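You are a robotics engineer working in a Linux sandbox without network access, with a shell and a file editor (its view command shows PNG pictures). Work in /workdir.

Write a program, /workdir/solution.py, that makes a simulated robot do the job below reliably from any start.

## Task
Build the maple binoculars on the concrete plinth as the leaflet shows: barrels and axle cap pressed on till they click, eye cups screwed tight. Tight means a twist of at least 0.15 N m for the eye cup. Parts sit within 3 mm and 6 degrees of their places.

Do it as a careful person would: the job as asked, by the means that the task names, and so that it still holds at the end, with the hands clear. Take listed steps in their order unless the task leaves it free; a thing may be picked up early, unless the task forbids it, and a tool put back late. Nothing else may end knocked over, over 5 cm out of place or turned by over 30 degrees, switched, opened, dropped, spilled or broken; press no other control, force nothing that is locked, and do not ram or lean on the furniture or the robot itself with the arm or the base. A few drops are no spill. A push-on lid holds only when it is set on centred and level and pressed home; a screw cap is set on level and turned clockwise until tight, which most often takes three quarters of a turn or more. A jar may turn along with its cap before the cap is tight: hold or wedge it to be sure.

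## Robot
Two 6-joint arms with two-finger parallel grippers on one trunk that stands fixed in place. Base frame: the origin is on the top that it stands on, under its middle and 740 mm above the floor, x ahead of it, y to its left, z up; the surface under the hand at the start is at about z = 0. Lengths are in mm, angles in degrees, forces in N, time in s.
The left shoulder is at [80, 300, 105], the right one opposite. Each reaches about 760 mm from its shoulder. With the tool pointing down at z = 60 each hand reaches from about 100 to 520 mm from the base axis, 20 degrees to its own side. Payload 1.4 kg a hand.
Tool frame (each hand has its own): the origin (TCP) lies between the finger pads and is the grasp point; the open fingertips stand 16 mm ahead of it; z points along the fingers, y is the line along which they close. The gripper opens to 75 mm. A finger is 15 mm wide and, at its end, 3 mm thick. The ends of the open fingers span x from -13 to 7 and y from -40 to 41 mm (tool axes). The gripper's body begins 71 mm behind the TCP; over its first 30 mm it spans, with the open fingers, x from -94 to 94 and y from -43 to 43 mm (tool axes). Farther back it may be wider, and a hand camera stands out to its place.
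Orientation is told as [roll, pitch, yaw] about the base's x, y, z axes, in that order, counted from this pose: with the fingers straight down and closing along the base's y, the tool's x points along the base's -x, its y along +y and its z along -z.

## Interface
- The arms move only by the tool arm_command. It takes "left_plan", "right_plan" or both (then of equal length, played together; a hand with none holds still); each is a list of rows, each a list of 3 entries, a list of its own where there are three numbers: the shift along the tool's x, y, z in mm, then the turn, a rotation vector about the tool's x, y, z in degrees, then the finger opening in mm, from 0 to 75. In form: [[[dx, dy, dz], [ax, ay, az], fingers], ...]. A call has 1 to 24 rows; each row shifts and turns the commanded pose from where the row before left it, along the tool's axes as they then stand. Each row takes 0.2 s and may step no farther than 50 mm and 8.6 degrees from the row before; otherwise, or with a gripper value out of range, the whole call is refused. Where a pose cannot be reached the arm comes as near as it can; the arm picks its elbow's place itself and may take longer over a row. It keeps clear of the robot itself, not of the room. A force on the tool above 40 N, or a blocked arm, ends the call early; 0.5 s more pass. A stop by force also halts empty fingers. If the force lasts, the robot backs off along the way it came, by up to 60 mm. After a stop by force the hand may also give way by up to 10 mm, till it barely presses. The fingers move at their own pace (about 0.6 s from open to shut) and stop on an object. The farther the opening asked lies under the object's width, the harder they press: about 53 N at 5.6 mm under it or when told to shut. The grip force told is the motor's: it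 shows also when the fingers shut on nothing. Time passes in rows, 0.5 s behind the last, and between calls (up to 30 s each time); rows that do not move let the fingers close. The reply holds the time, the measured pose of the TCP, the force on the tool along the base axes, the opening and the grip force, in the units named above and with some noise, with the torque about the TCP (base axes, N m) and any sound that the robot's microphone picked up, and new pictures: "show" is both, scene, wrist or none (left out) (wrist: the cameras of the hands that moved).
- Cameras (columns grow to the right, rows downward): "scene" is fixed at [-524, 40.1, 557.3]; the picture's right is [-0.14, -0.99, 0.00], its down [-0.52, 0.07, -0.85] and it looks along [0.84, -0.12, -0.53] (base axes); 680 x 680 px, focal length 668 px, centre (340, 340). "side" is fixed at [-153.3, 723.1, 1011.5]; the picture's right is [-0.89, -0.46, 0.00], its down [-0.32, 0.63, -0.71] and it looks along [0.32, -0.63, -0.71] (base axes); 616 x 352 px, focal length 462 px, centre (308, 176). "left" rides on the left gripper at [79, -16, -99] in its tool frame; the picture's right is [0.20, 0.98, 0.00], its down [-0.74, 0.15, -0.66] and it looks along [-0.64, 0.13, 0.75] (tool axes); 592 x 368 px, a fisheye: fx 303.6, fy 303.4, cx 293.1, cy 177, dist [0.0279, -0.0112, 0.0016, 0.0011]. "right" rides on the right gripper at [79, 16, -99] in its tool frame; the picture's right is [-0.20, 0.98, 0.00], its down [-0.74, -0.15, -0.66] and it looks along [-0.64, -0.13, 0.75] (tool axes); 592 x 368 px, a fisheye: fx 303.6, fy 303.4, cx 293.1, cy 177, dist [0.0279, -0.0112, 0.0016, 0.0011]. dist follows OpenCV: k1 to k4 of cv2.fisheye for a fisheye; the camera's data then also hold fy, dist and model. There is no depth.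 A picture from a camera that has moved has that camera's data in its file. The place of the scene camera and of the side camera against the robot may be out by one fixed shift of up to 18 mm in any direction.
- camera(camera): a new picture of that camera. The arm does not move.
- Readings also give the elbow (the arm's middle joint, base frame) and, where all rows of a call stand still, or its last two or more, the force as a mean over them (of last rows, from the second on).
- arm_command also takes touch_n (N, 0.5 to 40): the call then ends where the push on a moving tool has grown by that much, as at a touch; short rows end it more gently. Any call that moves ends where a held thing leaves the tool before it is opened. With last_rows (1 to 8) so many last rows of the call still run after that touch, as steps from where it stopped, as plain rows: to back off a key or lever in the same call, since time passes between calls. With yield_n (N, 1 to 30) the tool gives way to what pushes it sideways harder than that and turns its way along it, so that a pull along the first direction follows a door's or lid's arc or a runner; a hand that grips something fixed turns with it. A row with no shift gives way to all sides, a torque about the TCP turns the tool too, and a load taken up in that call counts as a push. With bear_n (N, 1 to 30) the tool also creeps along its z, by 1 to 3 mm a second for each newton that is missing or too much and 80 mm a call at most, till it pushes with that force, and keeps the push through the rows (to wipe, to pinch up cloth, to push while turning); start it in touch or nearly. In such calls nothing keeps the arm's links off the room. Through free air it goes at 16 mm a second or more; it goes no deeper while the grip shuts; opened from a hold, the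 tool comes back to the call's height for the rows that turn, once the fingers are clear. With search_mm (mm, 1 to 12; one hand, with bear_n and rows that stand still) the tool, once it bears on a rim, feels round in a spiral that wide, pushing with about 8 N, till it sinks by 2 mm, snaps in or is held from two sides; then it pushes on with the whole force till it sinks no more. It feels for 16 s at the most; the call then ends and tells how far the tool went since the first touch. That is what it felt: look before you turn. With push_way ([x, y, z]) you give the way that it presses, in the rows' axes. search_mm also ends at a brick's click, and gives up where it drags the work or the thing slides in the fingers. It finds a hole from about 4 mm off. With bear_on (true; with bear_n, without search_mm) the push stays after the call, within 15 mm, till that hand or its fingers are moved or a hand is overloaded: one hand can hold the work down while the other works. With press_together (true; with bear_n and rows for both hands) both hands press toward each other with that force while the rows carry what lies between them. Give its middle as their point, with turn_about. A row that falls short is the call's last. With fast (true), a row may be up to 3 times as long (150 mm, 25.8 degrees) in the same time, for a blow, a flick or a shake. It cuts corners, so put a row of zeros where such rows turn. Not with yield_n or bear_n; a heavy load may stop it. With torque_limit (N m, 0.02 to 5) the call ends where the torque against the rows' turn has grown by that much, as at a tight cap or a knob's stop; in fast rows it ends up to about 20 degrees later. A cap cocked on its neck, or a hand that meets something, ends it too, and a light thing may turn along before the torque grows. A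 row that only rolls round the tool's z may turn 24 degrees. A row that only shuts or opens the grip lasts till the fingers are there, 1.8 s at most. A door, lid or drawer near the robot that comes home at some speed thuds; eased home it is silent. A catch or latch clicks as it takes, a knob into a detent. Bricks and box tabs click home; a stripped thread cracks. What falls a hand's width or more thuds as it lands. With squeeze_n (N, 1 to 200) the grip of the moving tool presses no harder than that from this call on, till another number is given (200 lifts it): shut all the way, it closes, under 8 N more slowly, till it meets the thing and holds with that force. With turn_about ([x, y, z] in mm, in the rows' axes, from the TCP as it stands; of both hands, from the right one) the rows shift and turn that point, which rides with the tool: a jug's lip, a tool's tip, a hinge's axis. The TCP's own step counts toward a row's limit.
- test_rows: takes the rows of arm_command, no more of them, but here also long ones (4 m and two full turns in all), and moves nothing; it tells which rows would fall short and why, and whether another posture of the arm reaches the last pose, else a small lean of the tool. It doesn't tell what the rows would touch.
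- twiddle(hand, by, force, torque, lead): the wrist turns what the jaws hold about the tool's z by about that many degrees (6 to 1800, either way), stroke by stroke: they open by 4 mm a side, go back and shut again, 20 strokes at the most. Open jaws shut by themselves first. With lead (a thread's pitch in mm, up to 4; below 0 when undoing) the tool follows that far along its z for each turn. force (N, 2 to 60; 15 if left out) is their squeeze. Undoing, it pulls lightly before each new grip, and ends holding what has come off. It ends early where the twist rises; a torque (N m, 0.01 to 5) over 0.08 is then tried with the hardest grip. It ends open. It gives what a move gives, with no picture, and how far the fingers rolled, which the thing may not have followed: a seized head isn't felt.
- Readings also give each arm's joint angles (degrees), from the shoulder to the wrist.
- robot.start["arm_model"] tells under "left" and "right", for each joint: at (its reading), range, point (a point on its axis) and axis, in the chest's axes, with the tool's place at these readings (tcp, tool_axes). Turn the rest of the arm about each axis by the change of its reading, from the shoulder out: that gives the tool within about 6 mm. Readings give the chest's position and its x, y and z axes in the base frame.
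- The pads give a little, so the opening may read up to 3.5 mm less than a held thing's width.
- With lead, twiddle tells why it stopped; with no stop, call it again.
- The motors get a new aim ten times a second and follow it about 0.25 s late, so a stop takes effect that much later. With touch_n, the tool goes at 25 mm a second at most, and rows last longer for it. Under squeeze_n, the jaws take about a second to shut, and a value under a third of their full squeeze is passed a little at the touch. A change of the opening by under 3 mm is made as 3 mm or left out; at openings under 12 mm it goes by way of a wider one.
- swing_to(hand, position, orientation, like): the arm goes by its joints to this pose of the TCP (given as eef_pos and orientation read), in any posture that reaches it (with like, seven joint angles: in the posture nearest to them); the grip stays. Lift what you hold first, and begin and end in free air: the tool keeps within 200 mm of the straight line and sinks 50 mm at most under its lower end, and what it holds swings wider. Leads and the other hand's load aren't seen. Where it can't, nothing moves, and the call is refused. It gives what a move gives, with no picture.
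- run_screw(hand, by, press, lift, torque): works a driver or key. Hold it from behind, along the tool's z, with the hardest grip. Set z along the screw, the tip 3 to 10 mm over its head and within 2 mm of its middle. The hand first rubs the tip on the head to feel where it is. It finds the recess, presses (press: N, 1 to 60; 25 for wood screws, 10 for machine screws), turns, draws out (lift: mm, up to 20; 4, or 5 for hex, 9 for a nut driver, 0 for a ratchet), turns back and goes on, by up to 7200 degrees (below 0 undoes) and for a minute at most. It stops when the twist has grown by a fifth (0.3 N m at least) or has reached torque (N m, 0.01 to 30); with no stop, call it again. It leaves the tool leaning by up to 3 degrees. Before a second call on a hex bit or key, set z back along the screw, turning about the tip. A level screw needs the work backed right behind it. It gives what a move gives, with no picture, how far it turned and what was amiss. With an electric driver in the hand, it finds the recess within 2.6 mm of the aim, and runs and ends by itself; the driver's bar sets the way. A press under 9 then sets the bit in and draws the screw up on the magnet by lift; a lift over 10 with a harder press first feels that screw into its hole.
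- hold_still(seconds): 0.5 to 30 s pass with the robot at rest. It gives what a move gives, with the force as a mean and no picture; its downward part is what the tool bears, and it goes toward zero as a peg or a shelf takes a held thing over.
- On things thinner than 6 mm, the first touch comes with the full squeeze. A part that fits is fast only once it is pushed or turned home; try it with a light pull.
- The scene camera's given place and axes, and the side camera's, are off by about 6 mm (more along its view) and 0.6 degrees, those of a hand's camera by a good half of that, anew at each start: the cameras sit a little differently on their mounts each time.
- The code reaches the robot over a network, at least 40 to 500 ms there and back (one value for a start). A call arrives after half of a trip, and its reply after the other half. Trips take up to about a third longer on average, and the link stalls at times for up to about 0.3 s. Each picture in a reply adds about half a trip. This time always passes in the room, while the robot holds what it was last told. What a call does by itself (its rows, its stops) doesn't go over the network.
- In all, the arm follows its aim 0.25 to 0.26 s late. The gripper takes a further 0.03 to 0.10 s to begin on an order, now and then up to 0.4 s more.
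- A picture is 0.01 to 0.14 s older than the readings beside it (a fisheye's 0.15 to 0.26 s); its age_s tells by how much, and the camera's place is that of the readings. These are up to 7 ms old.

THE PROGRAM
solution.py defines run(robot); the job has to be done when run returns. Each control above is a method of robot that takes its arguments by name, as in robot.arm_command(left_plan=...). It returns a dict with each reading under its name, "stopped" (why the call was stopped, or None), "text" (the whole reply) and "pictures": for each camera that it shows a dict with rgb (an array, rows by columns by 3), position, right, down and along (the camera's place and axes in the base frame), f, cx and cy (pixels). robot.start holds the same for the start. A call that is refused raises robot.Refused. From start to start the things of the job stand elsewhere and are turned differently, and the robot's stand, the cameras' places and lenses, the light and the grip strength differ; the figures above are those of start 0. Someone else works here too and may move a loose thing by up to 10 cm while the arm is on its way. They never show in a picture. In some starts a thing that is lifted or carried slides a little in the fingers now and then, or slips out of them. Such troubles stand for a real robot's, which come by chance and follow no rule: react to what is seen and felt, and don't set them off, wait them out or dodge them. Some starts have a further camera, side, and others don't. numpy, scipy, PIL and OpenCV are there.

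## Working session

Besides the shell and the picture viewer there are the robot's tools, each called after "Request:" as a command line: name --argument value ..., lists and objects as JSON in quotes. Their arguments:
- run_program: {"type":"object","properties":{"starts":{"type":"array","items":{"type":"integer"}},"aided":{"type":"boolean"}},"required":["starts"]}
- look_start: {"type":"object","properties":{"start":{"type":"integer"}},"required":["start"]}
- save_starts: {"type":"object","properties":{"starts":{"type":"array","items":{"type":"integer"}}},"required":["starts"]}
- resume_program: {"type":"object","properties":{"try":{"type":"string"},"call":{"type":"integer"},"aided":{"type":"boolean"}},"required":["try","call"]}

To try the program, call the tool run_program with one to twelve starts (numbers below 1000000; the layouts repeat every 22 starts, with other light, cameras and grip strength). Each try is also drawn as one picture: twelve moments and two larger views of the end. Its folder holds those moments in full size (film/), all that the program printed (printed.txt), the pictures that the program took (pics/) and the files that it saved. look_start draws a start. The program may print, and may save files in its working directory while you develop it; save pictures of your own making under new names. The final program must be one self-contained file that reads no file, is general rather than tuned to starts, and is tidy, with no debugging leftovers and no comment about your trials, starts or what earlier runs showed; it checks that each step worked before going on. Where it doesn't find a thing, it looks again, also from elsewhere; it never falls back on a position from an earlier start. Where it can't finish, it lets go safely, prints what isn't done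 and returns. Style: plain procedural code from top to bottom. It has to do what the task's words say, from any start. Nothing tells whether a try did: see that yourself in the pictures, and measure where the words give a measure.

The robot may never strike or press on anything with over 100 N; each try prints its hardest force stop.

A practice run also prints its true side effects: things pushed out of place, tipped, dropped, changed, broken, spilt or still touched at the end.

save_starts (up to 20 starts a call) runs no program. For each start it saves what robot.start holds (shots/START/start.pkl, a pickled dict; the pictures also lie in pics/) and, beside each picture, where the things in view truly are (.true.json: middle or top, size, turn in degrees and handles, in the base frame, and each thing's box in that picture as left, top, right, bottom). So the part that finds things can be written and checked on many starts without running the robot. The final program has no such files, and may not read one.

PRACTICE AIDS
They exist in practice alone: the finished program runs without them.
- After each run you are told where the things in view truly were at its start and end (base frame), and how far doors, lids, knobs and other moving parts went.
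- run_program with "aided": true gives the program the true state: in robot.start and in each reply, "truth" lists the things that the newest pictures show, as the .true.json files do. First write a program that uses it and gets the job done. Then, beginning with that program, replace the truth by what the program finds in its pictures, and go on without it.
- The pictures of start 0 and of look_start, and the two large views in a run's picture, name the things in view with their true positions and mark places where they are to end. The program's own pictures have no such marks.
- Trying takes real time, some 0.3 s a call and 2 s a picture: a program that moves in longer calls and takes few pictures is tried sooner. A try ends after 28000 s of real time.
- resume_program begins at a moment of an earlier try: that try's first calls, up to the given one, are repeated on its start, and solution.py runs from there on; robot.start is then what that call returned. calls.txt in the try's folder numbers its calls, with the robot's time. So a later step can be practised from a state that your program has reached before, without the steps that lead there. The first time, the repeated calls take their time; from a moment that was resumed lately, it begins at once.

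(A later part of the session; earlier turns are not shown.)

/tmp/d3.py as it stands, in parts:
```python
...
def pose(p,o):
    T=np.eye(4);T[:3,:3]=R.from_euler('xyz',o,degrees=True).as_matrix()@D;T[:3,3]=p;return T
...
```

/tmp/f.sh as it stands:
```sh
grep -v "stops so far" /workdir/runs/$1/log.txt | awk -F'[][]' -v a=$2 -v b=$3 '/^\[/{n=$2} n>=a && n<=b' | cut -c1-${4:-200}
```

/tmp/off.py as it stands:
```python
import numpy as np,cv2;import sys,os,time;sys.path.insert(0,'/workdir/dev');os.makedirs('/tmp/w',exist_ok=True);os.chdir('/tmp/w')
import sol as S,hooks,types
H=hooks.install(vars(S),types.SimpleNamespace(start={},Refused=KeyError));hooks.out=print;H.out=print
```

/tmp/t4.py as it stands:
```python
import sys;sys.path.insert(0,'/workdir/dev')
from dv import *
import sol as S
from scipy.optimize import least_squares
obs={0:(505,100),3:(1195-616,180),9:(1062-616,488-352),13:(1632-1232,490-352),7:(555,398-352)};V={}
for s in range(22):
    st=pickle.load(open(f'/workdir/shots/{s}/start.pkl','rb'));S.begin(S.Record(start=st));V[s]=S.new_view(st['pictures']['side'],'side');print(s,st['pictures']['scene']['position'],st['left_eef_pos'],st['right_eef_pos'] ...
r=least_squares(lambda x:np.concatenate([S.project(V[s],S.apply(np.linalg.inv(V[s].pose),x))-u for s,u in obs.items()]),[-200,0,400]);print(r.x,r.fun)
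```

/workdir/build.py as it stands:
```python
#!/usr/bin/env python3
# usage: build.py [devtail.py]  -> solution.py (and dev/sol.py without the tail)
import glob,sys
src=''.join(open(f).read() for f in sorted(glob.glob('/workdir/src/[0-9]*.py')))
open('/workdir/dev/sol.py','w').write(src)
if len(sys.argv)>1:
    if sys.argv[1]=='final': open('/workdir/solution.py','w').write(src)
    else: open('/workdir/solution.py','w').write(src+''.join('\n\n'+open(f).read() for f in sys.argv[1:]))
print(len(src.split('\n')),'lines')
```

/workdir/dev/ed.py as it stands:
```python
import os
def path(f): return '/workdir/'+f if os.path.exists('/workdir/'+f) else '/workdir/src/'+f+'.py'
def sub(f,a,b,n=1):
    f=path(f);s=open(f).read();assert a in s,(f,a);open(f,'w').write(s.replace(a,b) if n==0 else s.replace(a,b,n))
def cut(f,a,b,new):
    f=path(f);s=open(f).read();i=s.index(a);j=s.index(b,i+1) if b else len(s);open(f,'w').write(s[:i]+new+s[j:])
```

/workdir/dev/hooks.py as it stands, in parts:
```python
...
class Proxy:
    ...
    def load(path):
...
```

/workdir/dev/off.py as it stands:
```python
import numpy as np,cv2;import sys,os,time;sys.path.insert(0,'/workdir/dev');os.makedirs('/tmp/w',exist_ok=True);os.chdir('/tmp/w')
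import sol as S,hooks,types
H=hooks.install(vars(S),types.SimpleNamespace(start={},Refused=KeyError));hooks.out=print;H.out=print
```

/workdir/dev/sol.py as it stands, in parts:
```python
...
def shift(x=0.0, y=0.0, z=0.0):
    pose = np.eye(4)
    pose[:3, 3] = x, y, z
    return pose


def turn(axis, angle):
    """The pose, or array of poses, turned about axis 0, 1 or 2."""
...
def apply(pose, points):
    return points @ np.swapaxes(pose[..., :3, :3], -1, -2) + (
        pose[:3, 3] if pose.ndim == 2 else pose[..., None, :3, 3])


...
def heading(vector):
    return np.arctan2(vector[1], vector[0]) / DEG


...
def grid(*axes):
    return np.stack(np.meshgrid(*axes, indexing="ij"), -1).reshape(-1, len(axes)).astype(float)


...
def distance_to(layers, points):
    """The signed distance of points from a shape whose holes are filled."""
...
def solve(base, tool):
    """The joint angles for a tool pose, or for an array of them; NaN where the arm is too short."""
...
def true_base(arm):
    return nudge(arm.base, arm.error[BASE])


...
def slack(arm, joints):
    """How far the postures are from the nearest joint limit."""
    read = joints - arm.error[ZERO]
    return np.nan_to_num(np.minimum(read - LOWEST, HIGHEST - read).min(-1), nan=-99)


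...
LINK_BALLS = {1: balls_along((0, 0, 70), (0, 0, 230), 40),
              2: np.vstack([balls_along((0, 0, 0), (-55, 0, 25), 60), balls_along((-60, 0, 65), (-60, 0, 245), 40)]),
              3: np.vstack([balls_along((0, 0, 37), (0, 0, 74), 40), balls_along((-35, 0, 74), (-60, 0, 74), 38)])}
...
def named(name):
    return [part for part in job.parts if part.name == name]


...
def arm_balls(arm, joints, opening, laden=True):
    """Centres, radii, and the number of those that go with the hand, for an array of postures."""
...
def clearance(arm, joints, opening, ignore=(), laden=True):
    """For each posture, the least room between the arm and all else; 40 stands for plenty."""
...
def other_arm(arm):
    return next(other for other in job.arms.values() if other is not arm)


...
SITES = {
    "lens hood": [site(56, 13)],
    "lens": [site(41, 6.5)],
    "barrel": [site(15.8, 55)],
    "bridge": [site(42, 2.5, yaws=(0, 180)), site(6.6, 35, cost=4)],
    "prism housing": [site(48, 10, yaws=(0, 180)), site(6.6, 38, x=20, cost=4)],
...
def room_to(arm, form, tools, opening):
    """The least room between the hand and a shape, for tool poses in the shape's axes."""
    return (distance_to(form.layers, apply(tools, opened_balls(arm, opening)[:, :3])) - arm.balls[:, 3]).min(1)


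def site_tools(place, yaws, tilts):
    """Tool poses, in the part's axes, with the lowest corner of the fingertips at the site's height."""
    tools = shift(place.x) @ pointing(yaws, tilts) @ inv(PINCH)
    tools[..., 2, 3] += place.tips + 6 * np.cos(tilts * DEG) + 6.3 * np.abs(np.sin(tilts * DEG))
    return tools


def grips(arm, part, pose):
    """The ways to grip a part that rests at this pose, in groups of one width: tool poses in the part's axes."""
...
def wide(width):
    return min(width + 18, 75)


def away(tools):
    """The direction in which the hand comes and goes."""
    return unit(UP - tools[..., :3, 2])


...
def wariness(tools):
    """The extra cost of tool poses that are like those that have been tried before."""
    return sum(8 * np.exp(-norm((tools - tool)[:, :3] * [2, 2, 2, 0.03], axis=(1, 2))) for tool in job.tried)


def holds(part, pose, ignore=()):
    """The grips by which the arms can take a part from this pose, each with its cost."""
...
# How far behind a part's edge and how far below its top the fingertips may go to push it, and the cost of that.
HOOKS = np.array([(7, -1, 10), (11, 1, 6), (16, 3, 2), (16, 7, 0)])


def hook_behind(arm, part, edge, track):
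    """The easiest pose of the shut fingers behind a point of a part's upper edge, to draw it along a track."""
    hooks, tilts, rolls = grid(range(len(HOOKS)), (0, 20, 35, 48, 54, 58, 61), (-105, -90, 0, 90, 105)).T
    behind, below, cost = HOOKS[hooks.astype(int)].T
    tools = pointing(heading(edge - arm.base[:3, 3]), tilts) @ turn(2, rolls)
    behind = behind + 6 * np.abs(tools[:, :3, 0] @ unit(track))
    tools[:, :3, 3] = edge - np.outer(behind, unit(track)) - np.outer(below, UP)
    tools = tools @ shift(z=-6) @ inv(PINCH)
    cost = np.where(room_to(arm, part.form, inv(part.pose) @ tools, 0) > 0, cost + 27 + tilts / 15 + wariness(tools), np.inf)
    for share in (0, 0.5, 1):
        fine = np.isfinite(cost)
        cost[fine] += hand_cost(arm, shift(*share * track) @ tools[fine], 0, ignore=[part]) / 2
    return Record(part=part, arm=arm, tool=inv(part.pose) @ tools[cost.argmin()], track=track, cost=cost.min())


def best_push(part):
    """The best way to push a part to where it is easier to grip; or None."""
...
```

```bash
cd /workdir; cat > /tmp/r2.py <<'E'
exec(open('/tmp/off.py').read())
np.set_printoptions(precision=1,suppress=True,linewidth=200)
H.load('049_start132/st/0413_move_nearer')
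J=S.job;part=[p for p in S.named('lens') if not p.built][0];step=J.steps[3]
def terms(arm,q,op):
    c,r,ih=S.arm_balls(arm,q[None],op,False);c=c[0];o={}
    o['table']=(c[:,2]-r+np.where(r<6,8,0)).min()
    own=c[:ih,None]-c[None,ih:ih+len(S.LINK_BALLS[1]):2];o['own']=(S.norm(own,axis=-1).min(-1)-r[:ih]-45).min()
    ar=S.arm_balls(arm,(q-arm.error[S.ZERO])[None],op,False);bare=ar[0][0,:ar[2]]-arm.error[:3]
    for e in J.arms.values():
        d=S.distance_to(S.KEEP_OUT,bare-e.base[:3,3])-r[:ar[2]];o['keep_'+e.name]=d.min();o['at_'+e.name]=(bare-e.base[:3,3])[d.argmin()].round()
    for t in J.fixtures:
        if t.form is S.ARM_BASE: o['base%d'%t.pose[1,3]]=(S.distance_to(t.form.layers,S.apply(S.inv(t.pose),c[:ih]))-r[:ih]).min()
    other=S.other_arm(arm);far,fr,_=S.arm_balls(other,other.rest[None],75,False)
    o['other']=(S.norm(c[:,None]-far[0][None],axis=-1)-r[:,None]-fr-40).min()
    return {k:(round(float(v)) if np.ndim(v)==0 else v) for k,v in o.items()}
for arm in J.arms.values():
    for g in S.grips(arm,part,part.pose):
        T=part.pose@g.tools;q=S.solve(S.true_base(arm),T);m=S.slack(arm,q);ok=np.flatnonzero(m>2)
        c=S.clearance(arm,q[ok],S.wide(g.width),[part],False)
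        for i in np.argsort(-c)[:6]: print(arm.name,'tilt',g.tilts[ok[i]],'q',q[ok[i]],'slack %.1f clear %.1f'%(m[ok[i]],c[i]),terms(arm,q[ok[i]],S.wide(g.width)))
# how near can a lens be, by direction
L=J.arms['left'];J.parts=[part]
H.verbose=False
for az in(-90,-60,-30,0,30,60):
    out=[]
    for r in(80,90,100,110,120,130,140):
        part.pose=S.shift(*S.true_base(L)[:2,3])@S.turn(2,az)@S.shift(r)
        w=S.holds(part,part.pose);p=S.best_push.__closure__ and None
        out.append('%d:%s'%(r,''.join(x.arm.name[0] for x in w) or '-'))
    print(az,out)
E
python3 /tmp/r2.py 2>&1 | cut -c1-300
```

```text
right tilt 60.0 q [ 76.6  43.   87.4  -7.4 -24.7 -14.4] slack 61.3 clear -29.8 {'table': -20, 'own': 250, 'keep_right': 334, 'at_right': array([110., 478., 150.]), 'keep_left': -29, 'at_left': array([ 42., -29., 119.]), 'base-300': 346, 'base300': -8, 'other': -35}
right tilt 60.0 q [ 80.5  40.7  92.2 -12.7  -8.6  -4.1] slack 66.0 clear -41.3 {'table': -20, 'own': 248, 'keep_right': 322, 'at_right': array([ 76., 473., 150.]), 'keep_left': -41, 'at_left': array([ 34., -19., 121.]), 'base-300': 342, 'base300': -20, 'other': -29}
right tilt 55.0 q [ 77.2  44.4  80.8   2.9 -22.9 -16.2] slack 54.6 clear -44.5 {'table': -8, 'own': 250, 'keep_right': 343, 'at_right': array([103., 479.,  20.]), 'keep_left': -35, 'at_left': array([ 40., -21., 120.]), 'base-300': 346, 'base300': -14, 'other': -44}
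right tilt 55.0 q [80.7 42.1 85.6 -2.4 -8.1 -4.8] slack 59.5 clear -44.8 {'table': -8, 'own': 249, 'keep_right': 334, 'at_right': array([ 67., 478.,  21.]), 'keep_left': -45, 'at_left': array([ 34., -10., 122.]), 'base-300': 342, 'base300': -24, 'other': -33}
right tilt 60.0 q [ 73.5  47.9  77.    4.8 -39.4 -27. ] slack 50.2 clear -47.6 {'table': -20, 'own': 251, 'keep_right': 356, 'at_right': array([141., 491., 149.]), 'keep_left': -16, 'at_left': array([ 52., -37., 116.]), 'base-300': 362, 'base300': -2, 'other': -48}
right tilt 40.0 q [81.3 52.3 57.7 30.3 -6.2 -6.2] slack 31.5 clear -48.2 {'table': 15, 'own': 244, 'keep_right': 338, 'at_right': array([ 67., 482.,  53.]), 'keep_left': -48, 'at_left': array([ 40.,   4., 141.]), 'base-300': 348, 'base300': -32, 'other': -46}
left tilt -42.0 q [  7.9  20.6 130.3  72.3   4.7  -5.3] slack 18.0 clear 2.3 {'table': 8, 'own': 2, 'keep_right': 446, 'at_right': array([ 91., 567.,  11.]), 'keep_left': 11, 'at_left': array([100., -14., 145.]), 'base-300': 465, 'base300': 16, 'other': 468}
left tilt -36.0 q [ 16.9  12.7 134.7  69.3   7.4 -10.8] slack 21.1 clear 1.2 {'table': 14, 'own': 6, 'keep_right': 450, 'at_right': array([ 90., 584., 145.]), 'keep_left': 1, 'at_left': array([ 90., -16., 145.]), 'base-300': 467, 'base300': 10, 'other': 467}
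left tilt -30.0 q [ 34.5   0.5 142.6  65.6  11.8 -22.7] slack 24.7 clear -0.6 {'table': 14, 'own': 24, 'keep_right': 443, 'at_right': array([ 87., 576., 144.]), 'keep_left': 0, 'at_left': array([ 87., -24., 144.]), 'base-300': 477, 'base300': -1, 'other': 462}
left tilt -36.0 q [  7.6  14.1 133.   70.1   4.3  -6. ] slack 20.3 clear -1.4 {'table': 14, 'own': -1, 'keep_right': 445, 'at_right': array([141., 564.,  67.]), 'keep_left': -1, 'at_left': array([ 87., -18., 145.]), 'base-300': 465, 'base300': 13, 'other': 466}
left tilt -24.0 q [ 32.4  -6.6 144.7  64.6  10.3 -25.8] slack 25.7 clear -1.8 {'table': 14, 'own': 27, 'keep_right': 430, 'at_right': array([ 81., 565., 142.]), 'keep_left': -2, 'at_left': array([ 81., -35., 142.]), 'base-300': 464, 'base300': -1, 'other': 442}
left tilt -42.0 q [ -1.7  21.2 129.5  72.8   1.3  -1.1] slack 17.5 clear -3.4 {'table': 8, 'own': -3, 'keep_right': 430, 'at_right': array([153., 557.,  77.]), 'keep_left': 9, 'at_left': array([ 98., -18., 145.]), 'base-300': 451, 'base300': 23, 'other': 446}
-90 ['80:-', '90:-', '100:-', '110:-', '120:-', '130:-', '140:l']
-60 ['80:-', '90:-', '100:l', '110:l', '120:l', '130:rl', '140:rl']
-30 ['80:-', '90:l', '100:l', '110:l', '120:l', '130:l', '140:l']
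0 ['80:-', '90:-', '100:l', '110:l', '120:l', '130:l', '140:l']
30 ['80:-', '90:-', '100:-', '110:l', '120:l', '130:l', '140:l']
60 ['80:-', '90:-', '100:-', '110:-', '120:l', '130:l', '140:l']
```

```bash
cd /workdir; cat > /tmp/r3.py <<'E'
exec(open('/tmp/r2.py').read().split('for arm in J.arms.values():\n    for g')[0])
arm=J.arms['left'];site=S.SITES['lens'][0]
for tilt in(-48,-45,-42,-39,-36,-30):
  for yaw in(-60,-45,-30,-22,-15,0,15,30):
    T=part.pose@S.site_tools(site,np.array([yaw])-S.heading(part.pose[:,0]),np.array([tilt]))
    P=np.stack([T[0]]*3);P[1:,2,3]+=3;P[2,:3,3]+=20*S.away(T)[0]
    q=S.solve(S.true_base(arm),P)
    if np.isnan(q).any(): continue
    c=S.clearance(arm,q,59,[part],False)
    if c[1:].min()>-4: t=terms(arm,q[1],59);print(tilt,yaw,q[0],S.slack(arm,q),c,{k:t[k] for k in('table','own','keep_left','base300')},t['at_left'])
E
python3 /tmp/r3.py 2>&1 | cut -c1-250
```

```text
-48 0 [ -1.6  27.4 126.7  75.3   1.3  -0.9] [15.1 14.4  9.5] [-2.6  0.4  9.6] {'table': 0, 'own': 2, 'keep_left': 22, 'base300': 25} [111. -18. 146.]
-45 0 [ -1.6  24.3 128.1  74.    1.3  -1. ] [16.3 15.6 10.7] [-0.6 -0.8  6. ] {'table': 6, 'own': -1, 'keep_left': 16, 'base300': 25} [104. -18. 147.]
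-42 0 [ -1.7  21.2 129.5  72.8   1.3  -1.1] [17.5 16.8 11.9] [-3.4 -3.7  2.4] {'table': 11, 'own': -4, 'keep_left': 9, 'base300': 23} [ 98. -18. 148.]
-42 15 [  7.9  20.6 130.3  72.3   4.7  -5.3] [18.  17.3 12.3] [2.3 2.  0.9] {'table': 11, 'own': 2, 'keep_left': 11, 'base300': 18} [100. -14. 148.]
-39 15 [  7.8  17.4 131.7  71.2   4.5  -5.7] [19.1 18.4 13.4] [ 0.3 -0.   4.5] {'table': 16, 'own': 0, 'keep_left': 5, 'base300': 18} [ 94. -16. 148.]
-36 15 [  7.6  14.1 133.   70.1   4.3  -6. ] [20.3 19.5 14.4] [-1.4 -1.8  1.8] {'table': 17, 'own': -2, 'keep_left': -1, 'base300': 13} [ 87. -18. 148.]
```

```bash
cd /workdir; cp -r src dev/src_C0; python3 - <<'E'
import sys;sys.path.insert(0,'/workdir/dev')
from ed import *
sub('8_build','grid(range(len(HOOKS)), (0, 20, 35, 48, 54, 58, 61), (-105, -90, 0, 90, 105)).T','grid(range(len(HOOKS)), HOOK_TILTS, (-105, -90, 0, 90, 105)).T')
sub('8_build','(16, 3, 2), (16, 7, 0)])\n','(16, 3, 2), (16, 7, 0)])\nHOOK_TILTS = (-50, -42, -34, -20, 0, 20, 35, 48, 54, 58, 61)\n')
sub('8_build','''    cost = np.where(room_to(arm, part.form, inv(part.pose) @ tools, 0) > 0, cost + 27 + tilts / 15 + wariness(tools), np.inf)
''','''    cost = cost + 27 + np.abs(tilts) / 15 + wariness(tools)
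    cost[room_to(arm, part.form, inv(part.pose) @ tools, 0) <= 0] = np.inf
''')
E
./build.py final; cat > /tmp/r4.py <<'E'
exec(open('/tmp/off.py').read())
np.set_printoptions(precision=1,suppress=True,linewidth=200)
H.load('049_start132/st/0413_move_nearer')
J=S.job;part=[p for p in S.named('lens') if not p.built][0];step=J.steps[3]
t=time.time();S.best_push(part);print(time.time()-t)
L=J.arms['left'];J.parts=[part];import hooks;hooks.out=lambda *a:None
for az in(-90,-60,-30,0,30,60):
    out=[]
    for r in(70,80,90,100,110,120,130):
        part.pose=S.shift(*S.true_base(L)[:2,3])@S.turn(2,az)@S.shift(r)
        w=S.holds(part,part.pose);p=not w and S.best_push(part)
        out.append('%d:%s'%(r,''.join(x.arm.name[0] for x in w) or (p and 'P%s%d'%(p.arm.name[0],p.cost)) or '-'))
    print(az,out)
E
python3 /tmp/r4.py 2>&1 | cut -c1-250
```

```text
2683 lines
[413] best_push -> left cost 2 tip [-29. -29.   8.] track [46. 46.] q [-34.  -1. 141.  73.  13.  71.] tilt 34
0.40793919563293457
-90 ['70:-', '80:-', '90:-', '100:-', '110:-', '120:Pl17', '130:Pl6']
-60 ['70:-', '80:-', '90:-', '100:l', '110:l', '120:l', '130:rl']
-30 ['70:Pl14', '80:Pl6', '90:l', '100:l', '110:l', '120:l', '130:l']
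0 ['70:Pl7', '80:Pl3', '90:Pl1', '100:l', '110:l', '120:l', '130:l']
30 ['70:Pl11', '80:Pl4', '90:Pl7', '100:Pl-1', '110:l', '120:l', '130:l']
60 ['70:-', '80:-', '90:Pl26', '100:Pl-3', '110:Pl1', '120:l', '130:l']
```

```bash
cd /workdir; ls dev/*.py dev/*.txt; grep -l "H.resume" dev/t*.py | while read f; do echo "--- $f"; cat $f; done | head -70; sed -n 408,416p runs/049_start132/calls.txt
```

```text
dev/aims.py
dev/ba.py
dev/ba2.py
dev/ba3.py
dev/ba4.py
dev/ba5.py
dev/cu.py
dev/dv.py
dev/ed.py
dev/em.py
dev/em2.py
dev/em3.py
dev/final_A.py
dev/final_B.py
dev/fit0.py
dev/gr.py
dev/gr2.py
dev/gr3.py
dev/hooks.py
dev/jt.py
dev/k.py
dev/lagdata.py
dev/lay.py
dev/off.py
dev/ov.py
dev/pecks.py
dev/plot.py
dev/replay.py
dev/resume.txt
dev/sheet.py
dev/sol.py
dev/sv.py
dev/sv1.py
dev/t1.py
dev/t10.py
dev/t11.py
dev/t2.py
dev/t3.py
dev/t4.py
dev/t5.py
dev/t6.py
dev/t7.py
dev/t8.py
dev/t9.py
dev/t_body.py
dev/t_collect.py
dev/t_survey.py
dev/zm.py
dev/zoom.py
--- dev/t11.py
def run(robot):
    import sys,time,json,glob;sys.path.insert(0,'/workdir/dev');import hooks
    H=hooks.install(globals(),robot);H.resume();H.max_calls=H.P.n+170
    try:
        step=next(s for s in job.steps if not s.done)
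        arm=job.working
        if held_by(arm):
            held_by(arm).least_slant=slant(world_pose(held_by(arm)))
            try: put_on(arm,step);step.done=True;print('placed',step.name,off_seat(step.part,step))
            except Trouble as e: print(e);free_hand()
        if not step.done: persist(carry_out,step)
    except hooks.Budget as e: print(e)
    except Exception: hooks.out(hooks.traceback.format_exc());print(hooks.traceback.format_exc()[-160:])
    H.snap('end');H.finish()
--- dev/t4.py
def run(robot):
    import sys,time,json,glob;sys.path.insert(0,'/workdir/dev');import hooks
    H=hooks.install(globals(),robot);H.resume()
    try:
        for step in job.steps:
            if not step.done: persist(carry_out,step)
        if 'finish' in globals(): finish()
    except hooks.Budget as e: print(e)
    except Exception: hooks.out(hooks.traceback.format_exc());print(hooks.traceback.format_exc()[-160:])
    H.snap('end');H.finish()
408 612.5 s arm_command
409 612.6 s camera
410 615.6 s arm_command
411 615.7 s camera
412 616.6 s swing_to
413 619.4 s arm_command
414 622.8 s arm_command
415 626.1 s arm_command
416 626.2 s camera
```

```bash
cd /workdir; echo 049_start132/st/0413_carry_out > dev/resume.txt; ./build.py dev/t4.py
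```

```text
2683 lines
```

Request:
resume_program --try "049_start132" --call 413

```text
start 132: the program ran to its end; ended at 1983 s after 836 calls; force stops 0; side effects: none; picture: runs/050_start132/film.png
truly, at the start (base frame, mm): concrete plinth middle [227.0, -72.0, 16.0], turned 133.0 degrees; axle bridge middle [331.0, -27.0, 37.0], turned 118.0 degrees; eyepiece yoke middle [378.0, -261.0, 6.0], turned 28.0 degrees; lens hood middle [64.0, -147.0, 17.0], turned 147.0 degrees; objective lens middle [195.0, 225.0, 8.0], turned -170.0 degrees; prism housing middle [111.0, 93.0, 39.0], turned 2.0 degrees; lens hood middle [280.0, -325.0, 17.0], turned -99.0 degrees; objective lens middle [231.0, -438.0, 8.0], turned 91.0 degrees; prism housing middle [718.0, -339.0, 39.0], turned -155.0 degrees; long eyepiece middle [94.0, -82.0, 13.0], turned 119.0 degrees; short eyepiece middle [495.0, -250.0, 7.0], turned 10.0 degrees; dioptre ring middle [553.0, -333.0, 6.0], turned -95.0 degrees; focus ring middle [233.0, 161.0, 7.0], turned 14.0 degrees; maple barrel middle [181.0, -192.0, 24.0], turned 156.0 degrees; eye cup middle [-13.0, 186.0, 9.0], turned -147.0 degrees; maple barrel middle [703.0, -218.0, 24.0], turned 10.0 degrees
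truly, at the end (base frame, mm): concrete plinth middle [227.0, -72.0, 16.0], turned 133.0 degrees; axle bridge middle [227.0, -73.0, 137.0], turned 134.0 degrees; eyepiece yoke middle [226.0, -72.0, 148.0], turned 135.0 degrees; lens hood middle [191.0, -35.0, 39.0], turned 140.0 degrees; objective lens middle [190.0, -35.0, 56.0], turned 34.0 degrees; prism housing middle [196.0, -39.0, 149.0], turned 129.0 degrees; lens hood middle [262.0, -110.0, 39.0], turned -127.0 degrees; objective lens middle [262.0, -110.0, 56.0], turned -136.0 degrees; prism housing middle [258.0, -106.0, 149.0], turned -50.0 degrees; long eyepiece middle [249.0, -95.0, 166.0], turned 176.0 degrees; short eyepiece middle [205.0, -50.0, 172.0], turned 104.0 degrees; dioptre ring middle [205.0, -50.0, 159.0], turned 19.0 degrees; focus ring middle [226.0, -73.0, 160.0], turned 64.0 degrees; maple barrel middle [262.0, -110.0, 86.0], turned -58.0 degrees; eye cup middle [204.0, -50.0, 188.0], turned -62.0 degrees; maple barrel middle [191.0, -35.0, 86.0], turned -123.0 degrees
1249 The binoculars are built.
calls 1249 looks 186 real 1786 cpu 36 []
```

```bash
cd /workdir; bash /tmp/f.sh 050_start132 0 470 170 | grep -vE "settle" | head -50; grep -E "find_on_guides|press" runs/050_start132/log.txt | cut -c1-130; ls runs/050_start132/ov | grep jpg | head -8 | tr '\n' ' '
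```

```text
resumed 049_start132/st/0413_carry_out 0.0
[413] carry_out === 3 lens cpu 1 real 0
[413]  move_nearer lens
[413]   best_move -> None
[413]   best_push -> left cost 2 tip [-29. -29.   8.] track [46. 46.] q [-34.  -1. 141.  73.  13.  71.] tilt 34
[413]   push_along lens [139.54 301.83]
[416]    look l 18  
[419]    look l 18  len7:91
[424]   push_along -> F [-0.1, 1.1, -0.4]
[424]  move_nearer -> True [139.22 301.87  -0.  ] slant 0.0
[424] carry_out -> 
[424] search ['lens']
[427]  look l 18  
[427] carry_out === 3 lens cpu 2 real 27
[427]  best_move -> cost 21.6 onward 6.4
[427]  pick left lens7 at [153. 345.] slant 0 w 41 cost 21.6 tilt -30 q [-24.  -1. 144.  64. -16.  32.] -> [ 356. -160.    0.] slant 0 q [ -44.   61.   47.   65.   30. -1
[431]   look l 18  
[433]   look l 18  len7:98
[440]   look l 18  len7:95
[441]  pick -> width 39.4 in hand off plan [ 0.27 -0.23  0.96 -0.73 -0.75  0.11]
[444]  look l 18 HELD 99% step [-1.52  0.04  1.89  1.32  2.57  0.74] SLID pli0:99 len4:82 hoo17:75 hoo2:80 len7:99
[447]  look l 18 HELD 97% step [-0.26  1.03  0.44 -4.53  0.53 -2.49] pli0:99 yok3:99 len4:90 hou10:95 hoo17:92 hoo2:86 len7:97
[451]  look l 18  pli0:85 len4:94 hoo17:73 hoo2:78
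[451] carry_out -> 
[451] carry_out === 3 lens cpu 4 real 65
[451]  pick right lens7 at [ 354. -159.] slant 0 w 41 cost 6.4 tilt 17 q [ 26.  10. 117.  37.   3.  11.] -> [176. -31.  51.] slant 0 q [ 66.  -1. 116.  48.  -1.  -2.]
[452]   anchor moved [ 0.09  0.19 -0.14  0.27 -0.12 -0.  ] strain [-0.07  0.89 -1.09  0.86 -0.12  0.07] -> [-0.04 -0.89 -0.09 -0.13  0.08  0.08]
[456]   look r 18  
[459]   look r 18  pli0:95 bri1:97 yok3:100 hoo2:89 len7:96
[465]   look r 18  pli0:98 bri1:100 yok3:100 hoo2:89 len7:100
[466]  pick -> width 39.4 in hand off plan [-0.38 -1.03 -0.61  0.06 -0.09 -0.09]
[466]  put_on lens
[469]   look r 18 HELD 100% step [-0.24 -0.04  0.47 -0.02 -0.43  0.01] pli0:98 len4:96 hoo17:75 hoo2:81 len7:100
[482]   find_on_guides -> 0.96 [0.49 0.58 0.62 0.  ]
[522]    press -> al/ac [ 0.39 -0.27] over-top -6.6 over-seat 0.7 tilt [1.57 0.34] yaw 0.0 F [1.4, 1.8, 1.5] w 14.6 True
[526]   find_on_guides -> 0.83 [-0.13 -0.3   0.93  0.  ]
[561]    press -> al/ac [-0.59  0.6 ] over-top -6.3 over-seat 1.0 tilt [1.57 0.22] yaw 0.0 F [1.8, 2.3, 0.4] w 14.7 True
[565]   find_on_guides -> 0.91 [ 0.25 -0.28  0.85  0.  ]
[599]   find_on_guides -> 0.88 [-0.95  0.98  1.51 -0.37]
[624]   find_on_guides -> 0.83 [-0.45  1.05 -1.36 -0.36]
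[650]    press -> al/ac [1.23 0.43] over-top -5.0 over-seat 7.3 tilt [ 1.   -1.92] yaw 0.5 F [0.9, 1.9, 0.6] w 46.9 
[655]   find_on_guides -> 0.94 [ 0.54 -0.39 -1.36  0.06]
[704]   find_on_guides -> 0.89 [-1.24  0.75  0.31  0.49]
[750]   find_on_guides -> 0.53 [ 0.44 -0.17  1.3   0.  ]
[788]   find_on_guides -> 0.86 [-0.16  0.38  0.15  0.  ]
[826]    press -> al/ac [0.73 0.5 ] over-top -8.0 over-seat 0.6 tilt [3.21 0.25] yaw 0.0 F [1.1, 2.0, 1.5] w 14.6 True
[830]   find_on_guides -> 0.88 [ 0.08 -0.06  0.7   0.  ]
[897]   find_on_guides -> 0.98 [ 0.3   0.03 -0.01  0.  ]
[932]   find_on_guides -> 0.92 [0.22 0.51 0.07 0.  ]
[966]   find_on_guides -> 0.87 [-0.23 -0.15  3.58  0.  ]
[1120]    press -> al/ac [ 1.57 -0.59] over-top -4.8 over-seat 3.9 tilt [1.78 0.07] yaw 0.0 F [1.7, -0.8, 0.3] w 28.7 
[1125]   find_on_guides -> 0.78 [-0.31  0.89  3.55  0.  ]
0416.jpg 0419.jpg 0427.jpg 0431.jpg 0433.jpg 0440.jpg 0444.jpg 0447.jpg 
```

```bash
cd /workdir; ./build.py final; cp solution.py dev/final_C.py; python3 -m pyflakes solution.py 2>&1 | head; awk 'length>130' solution.py | wc -l; diff dev/final_B.py solution.py | grep -c '^[<>]'
```

```text
2683 lines
python3.13: No module named pyflakes
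0
60
```

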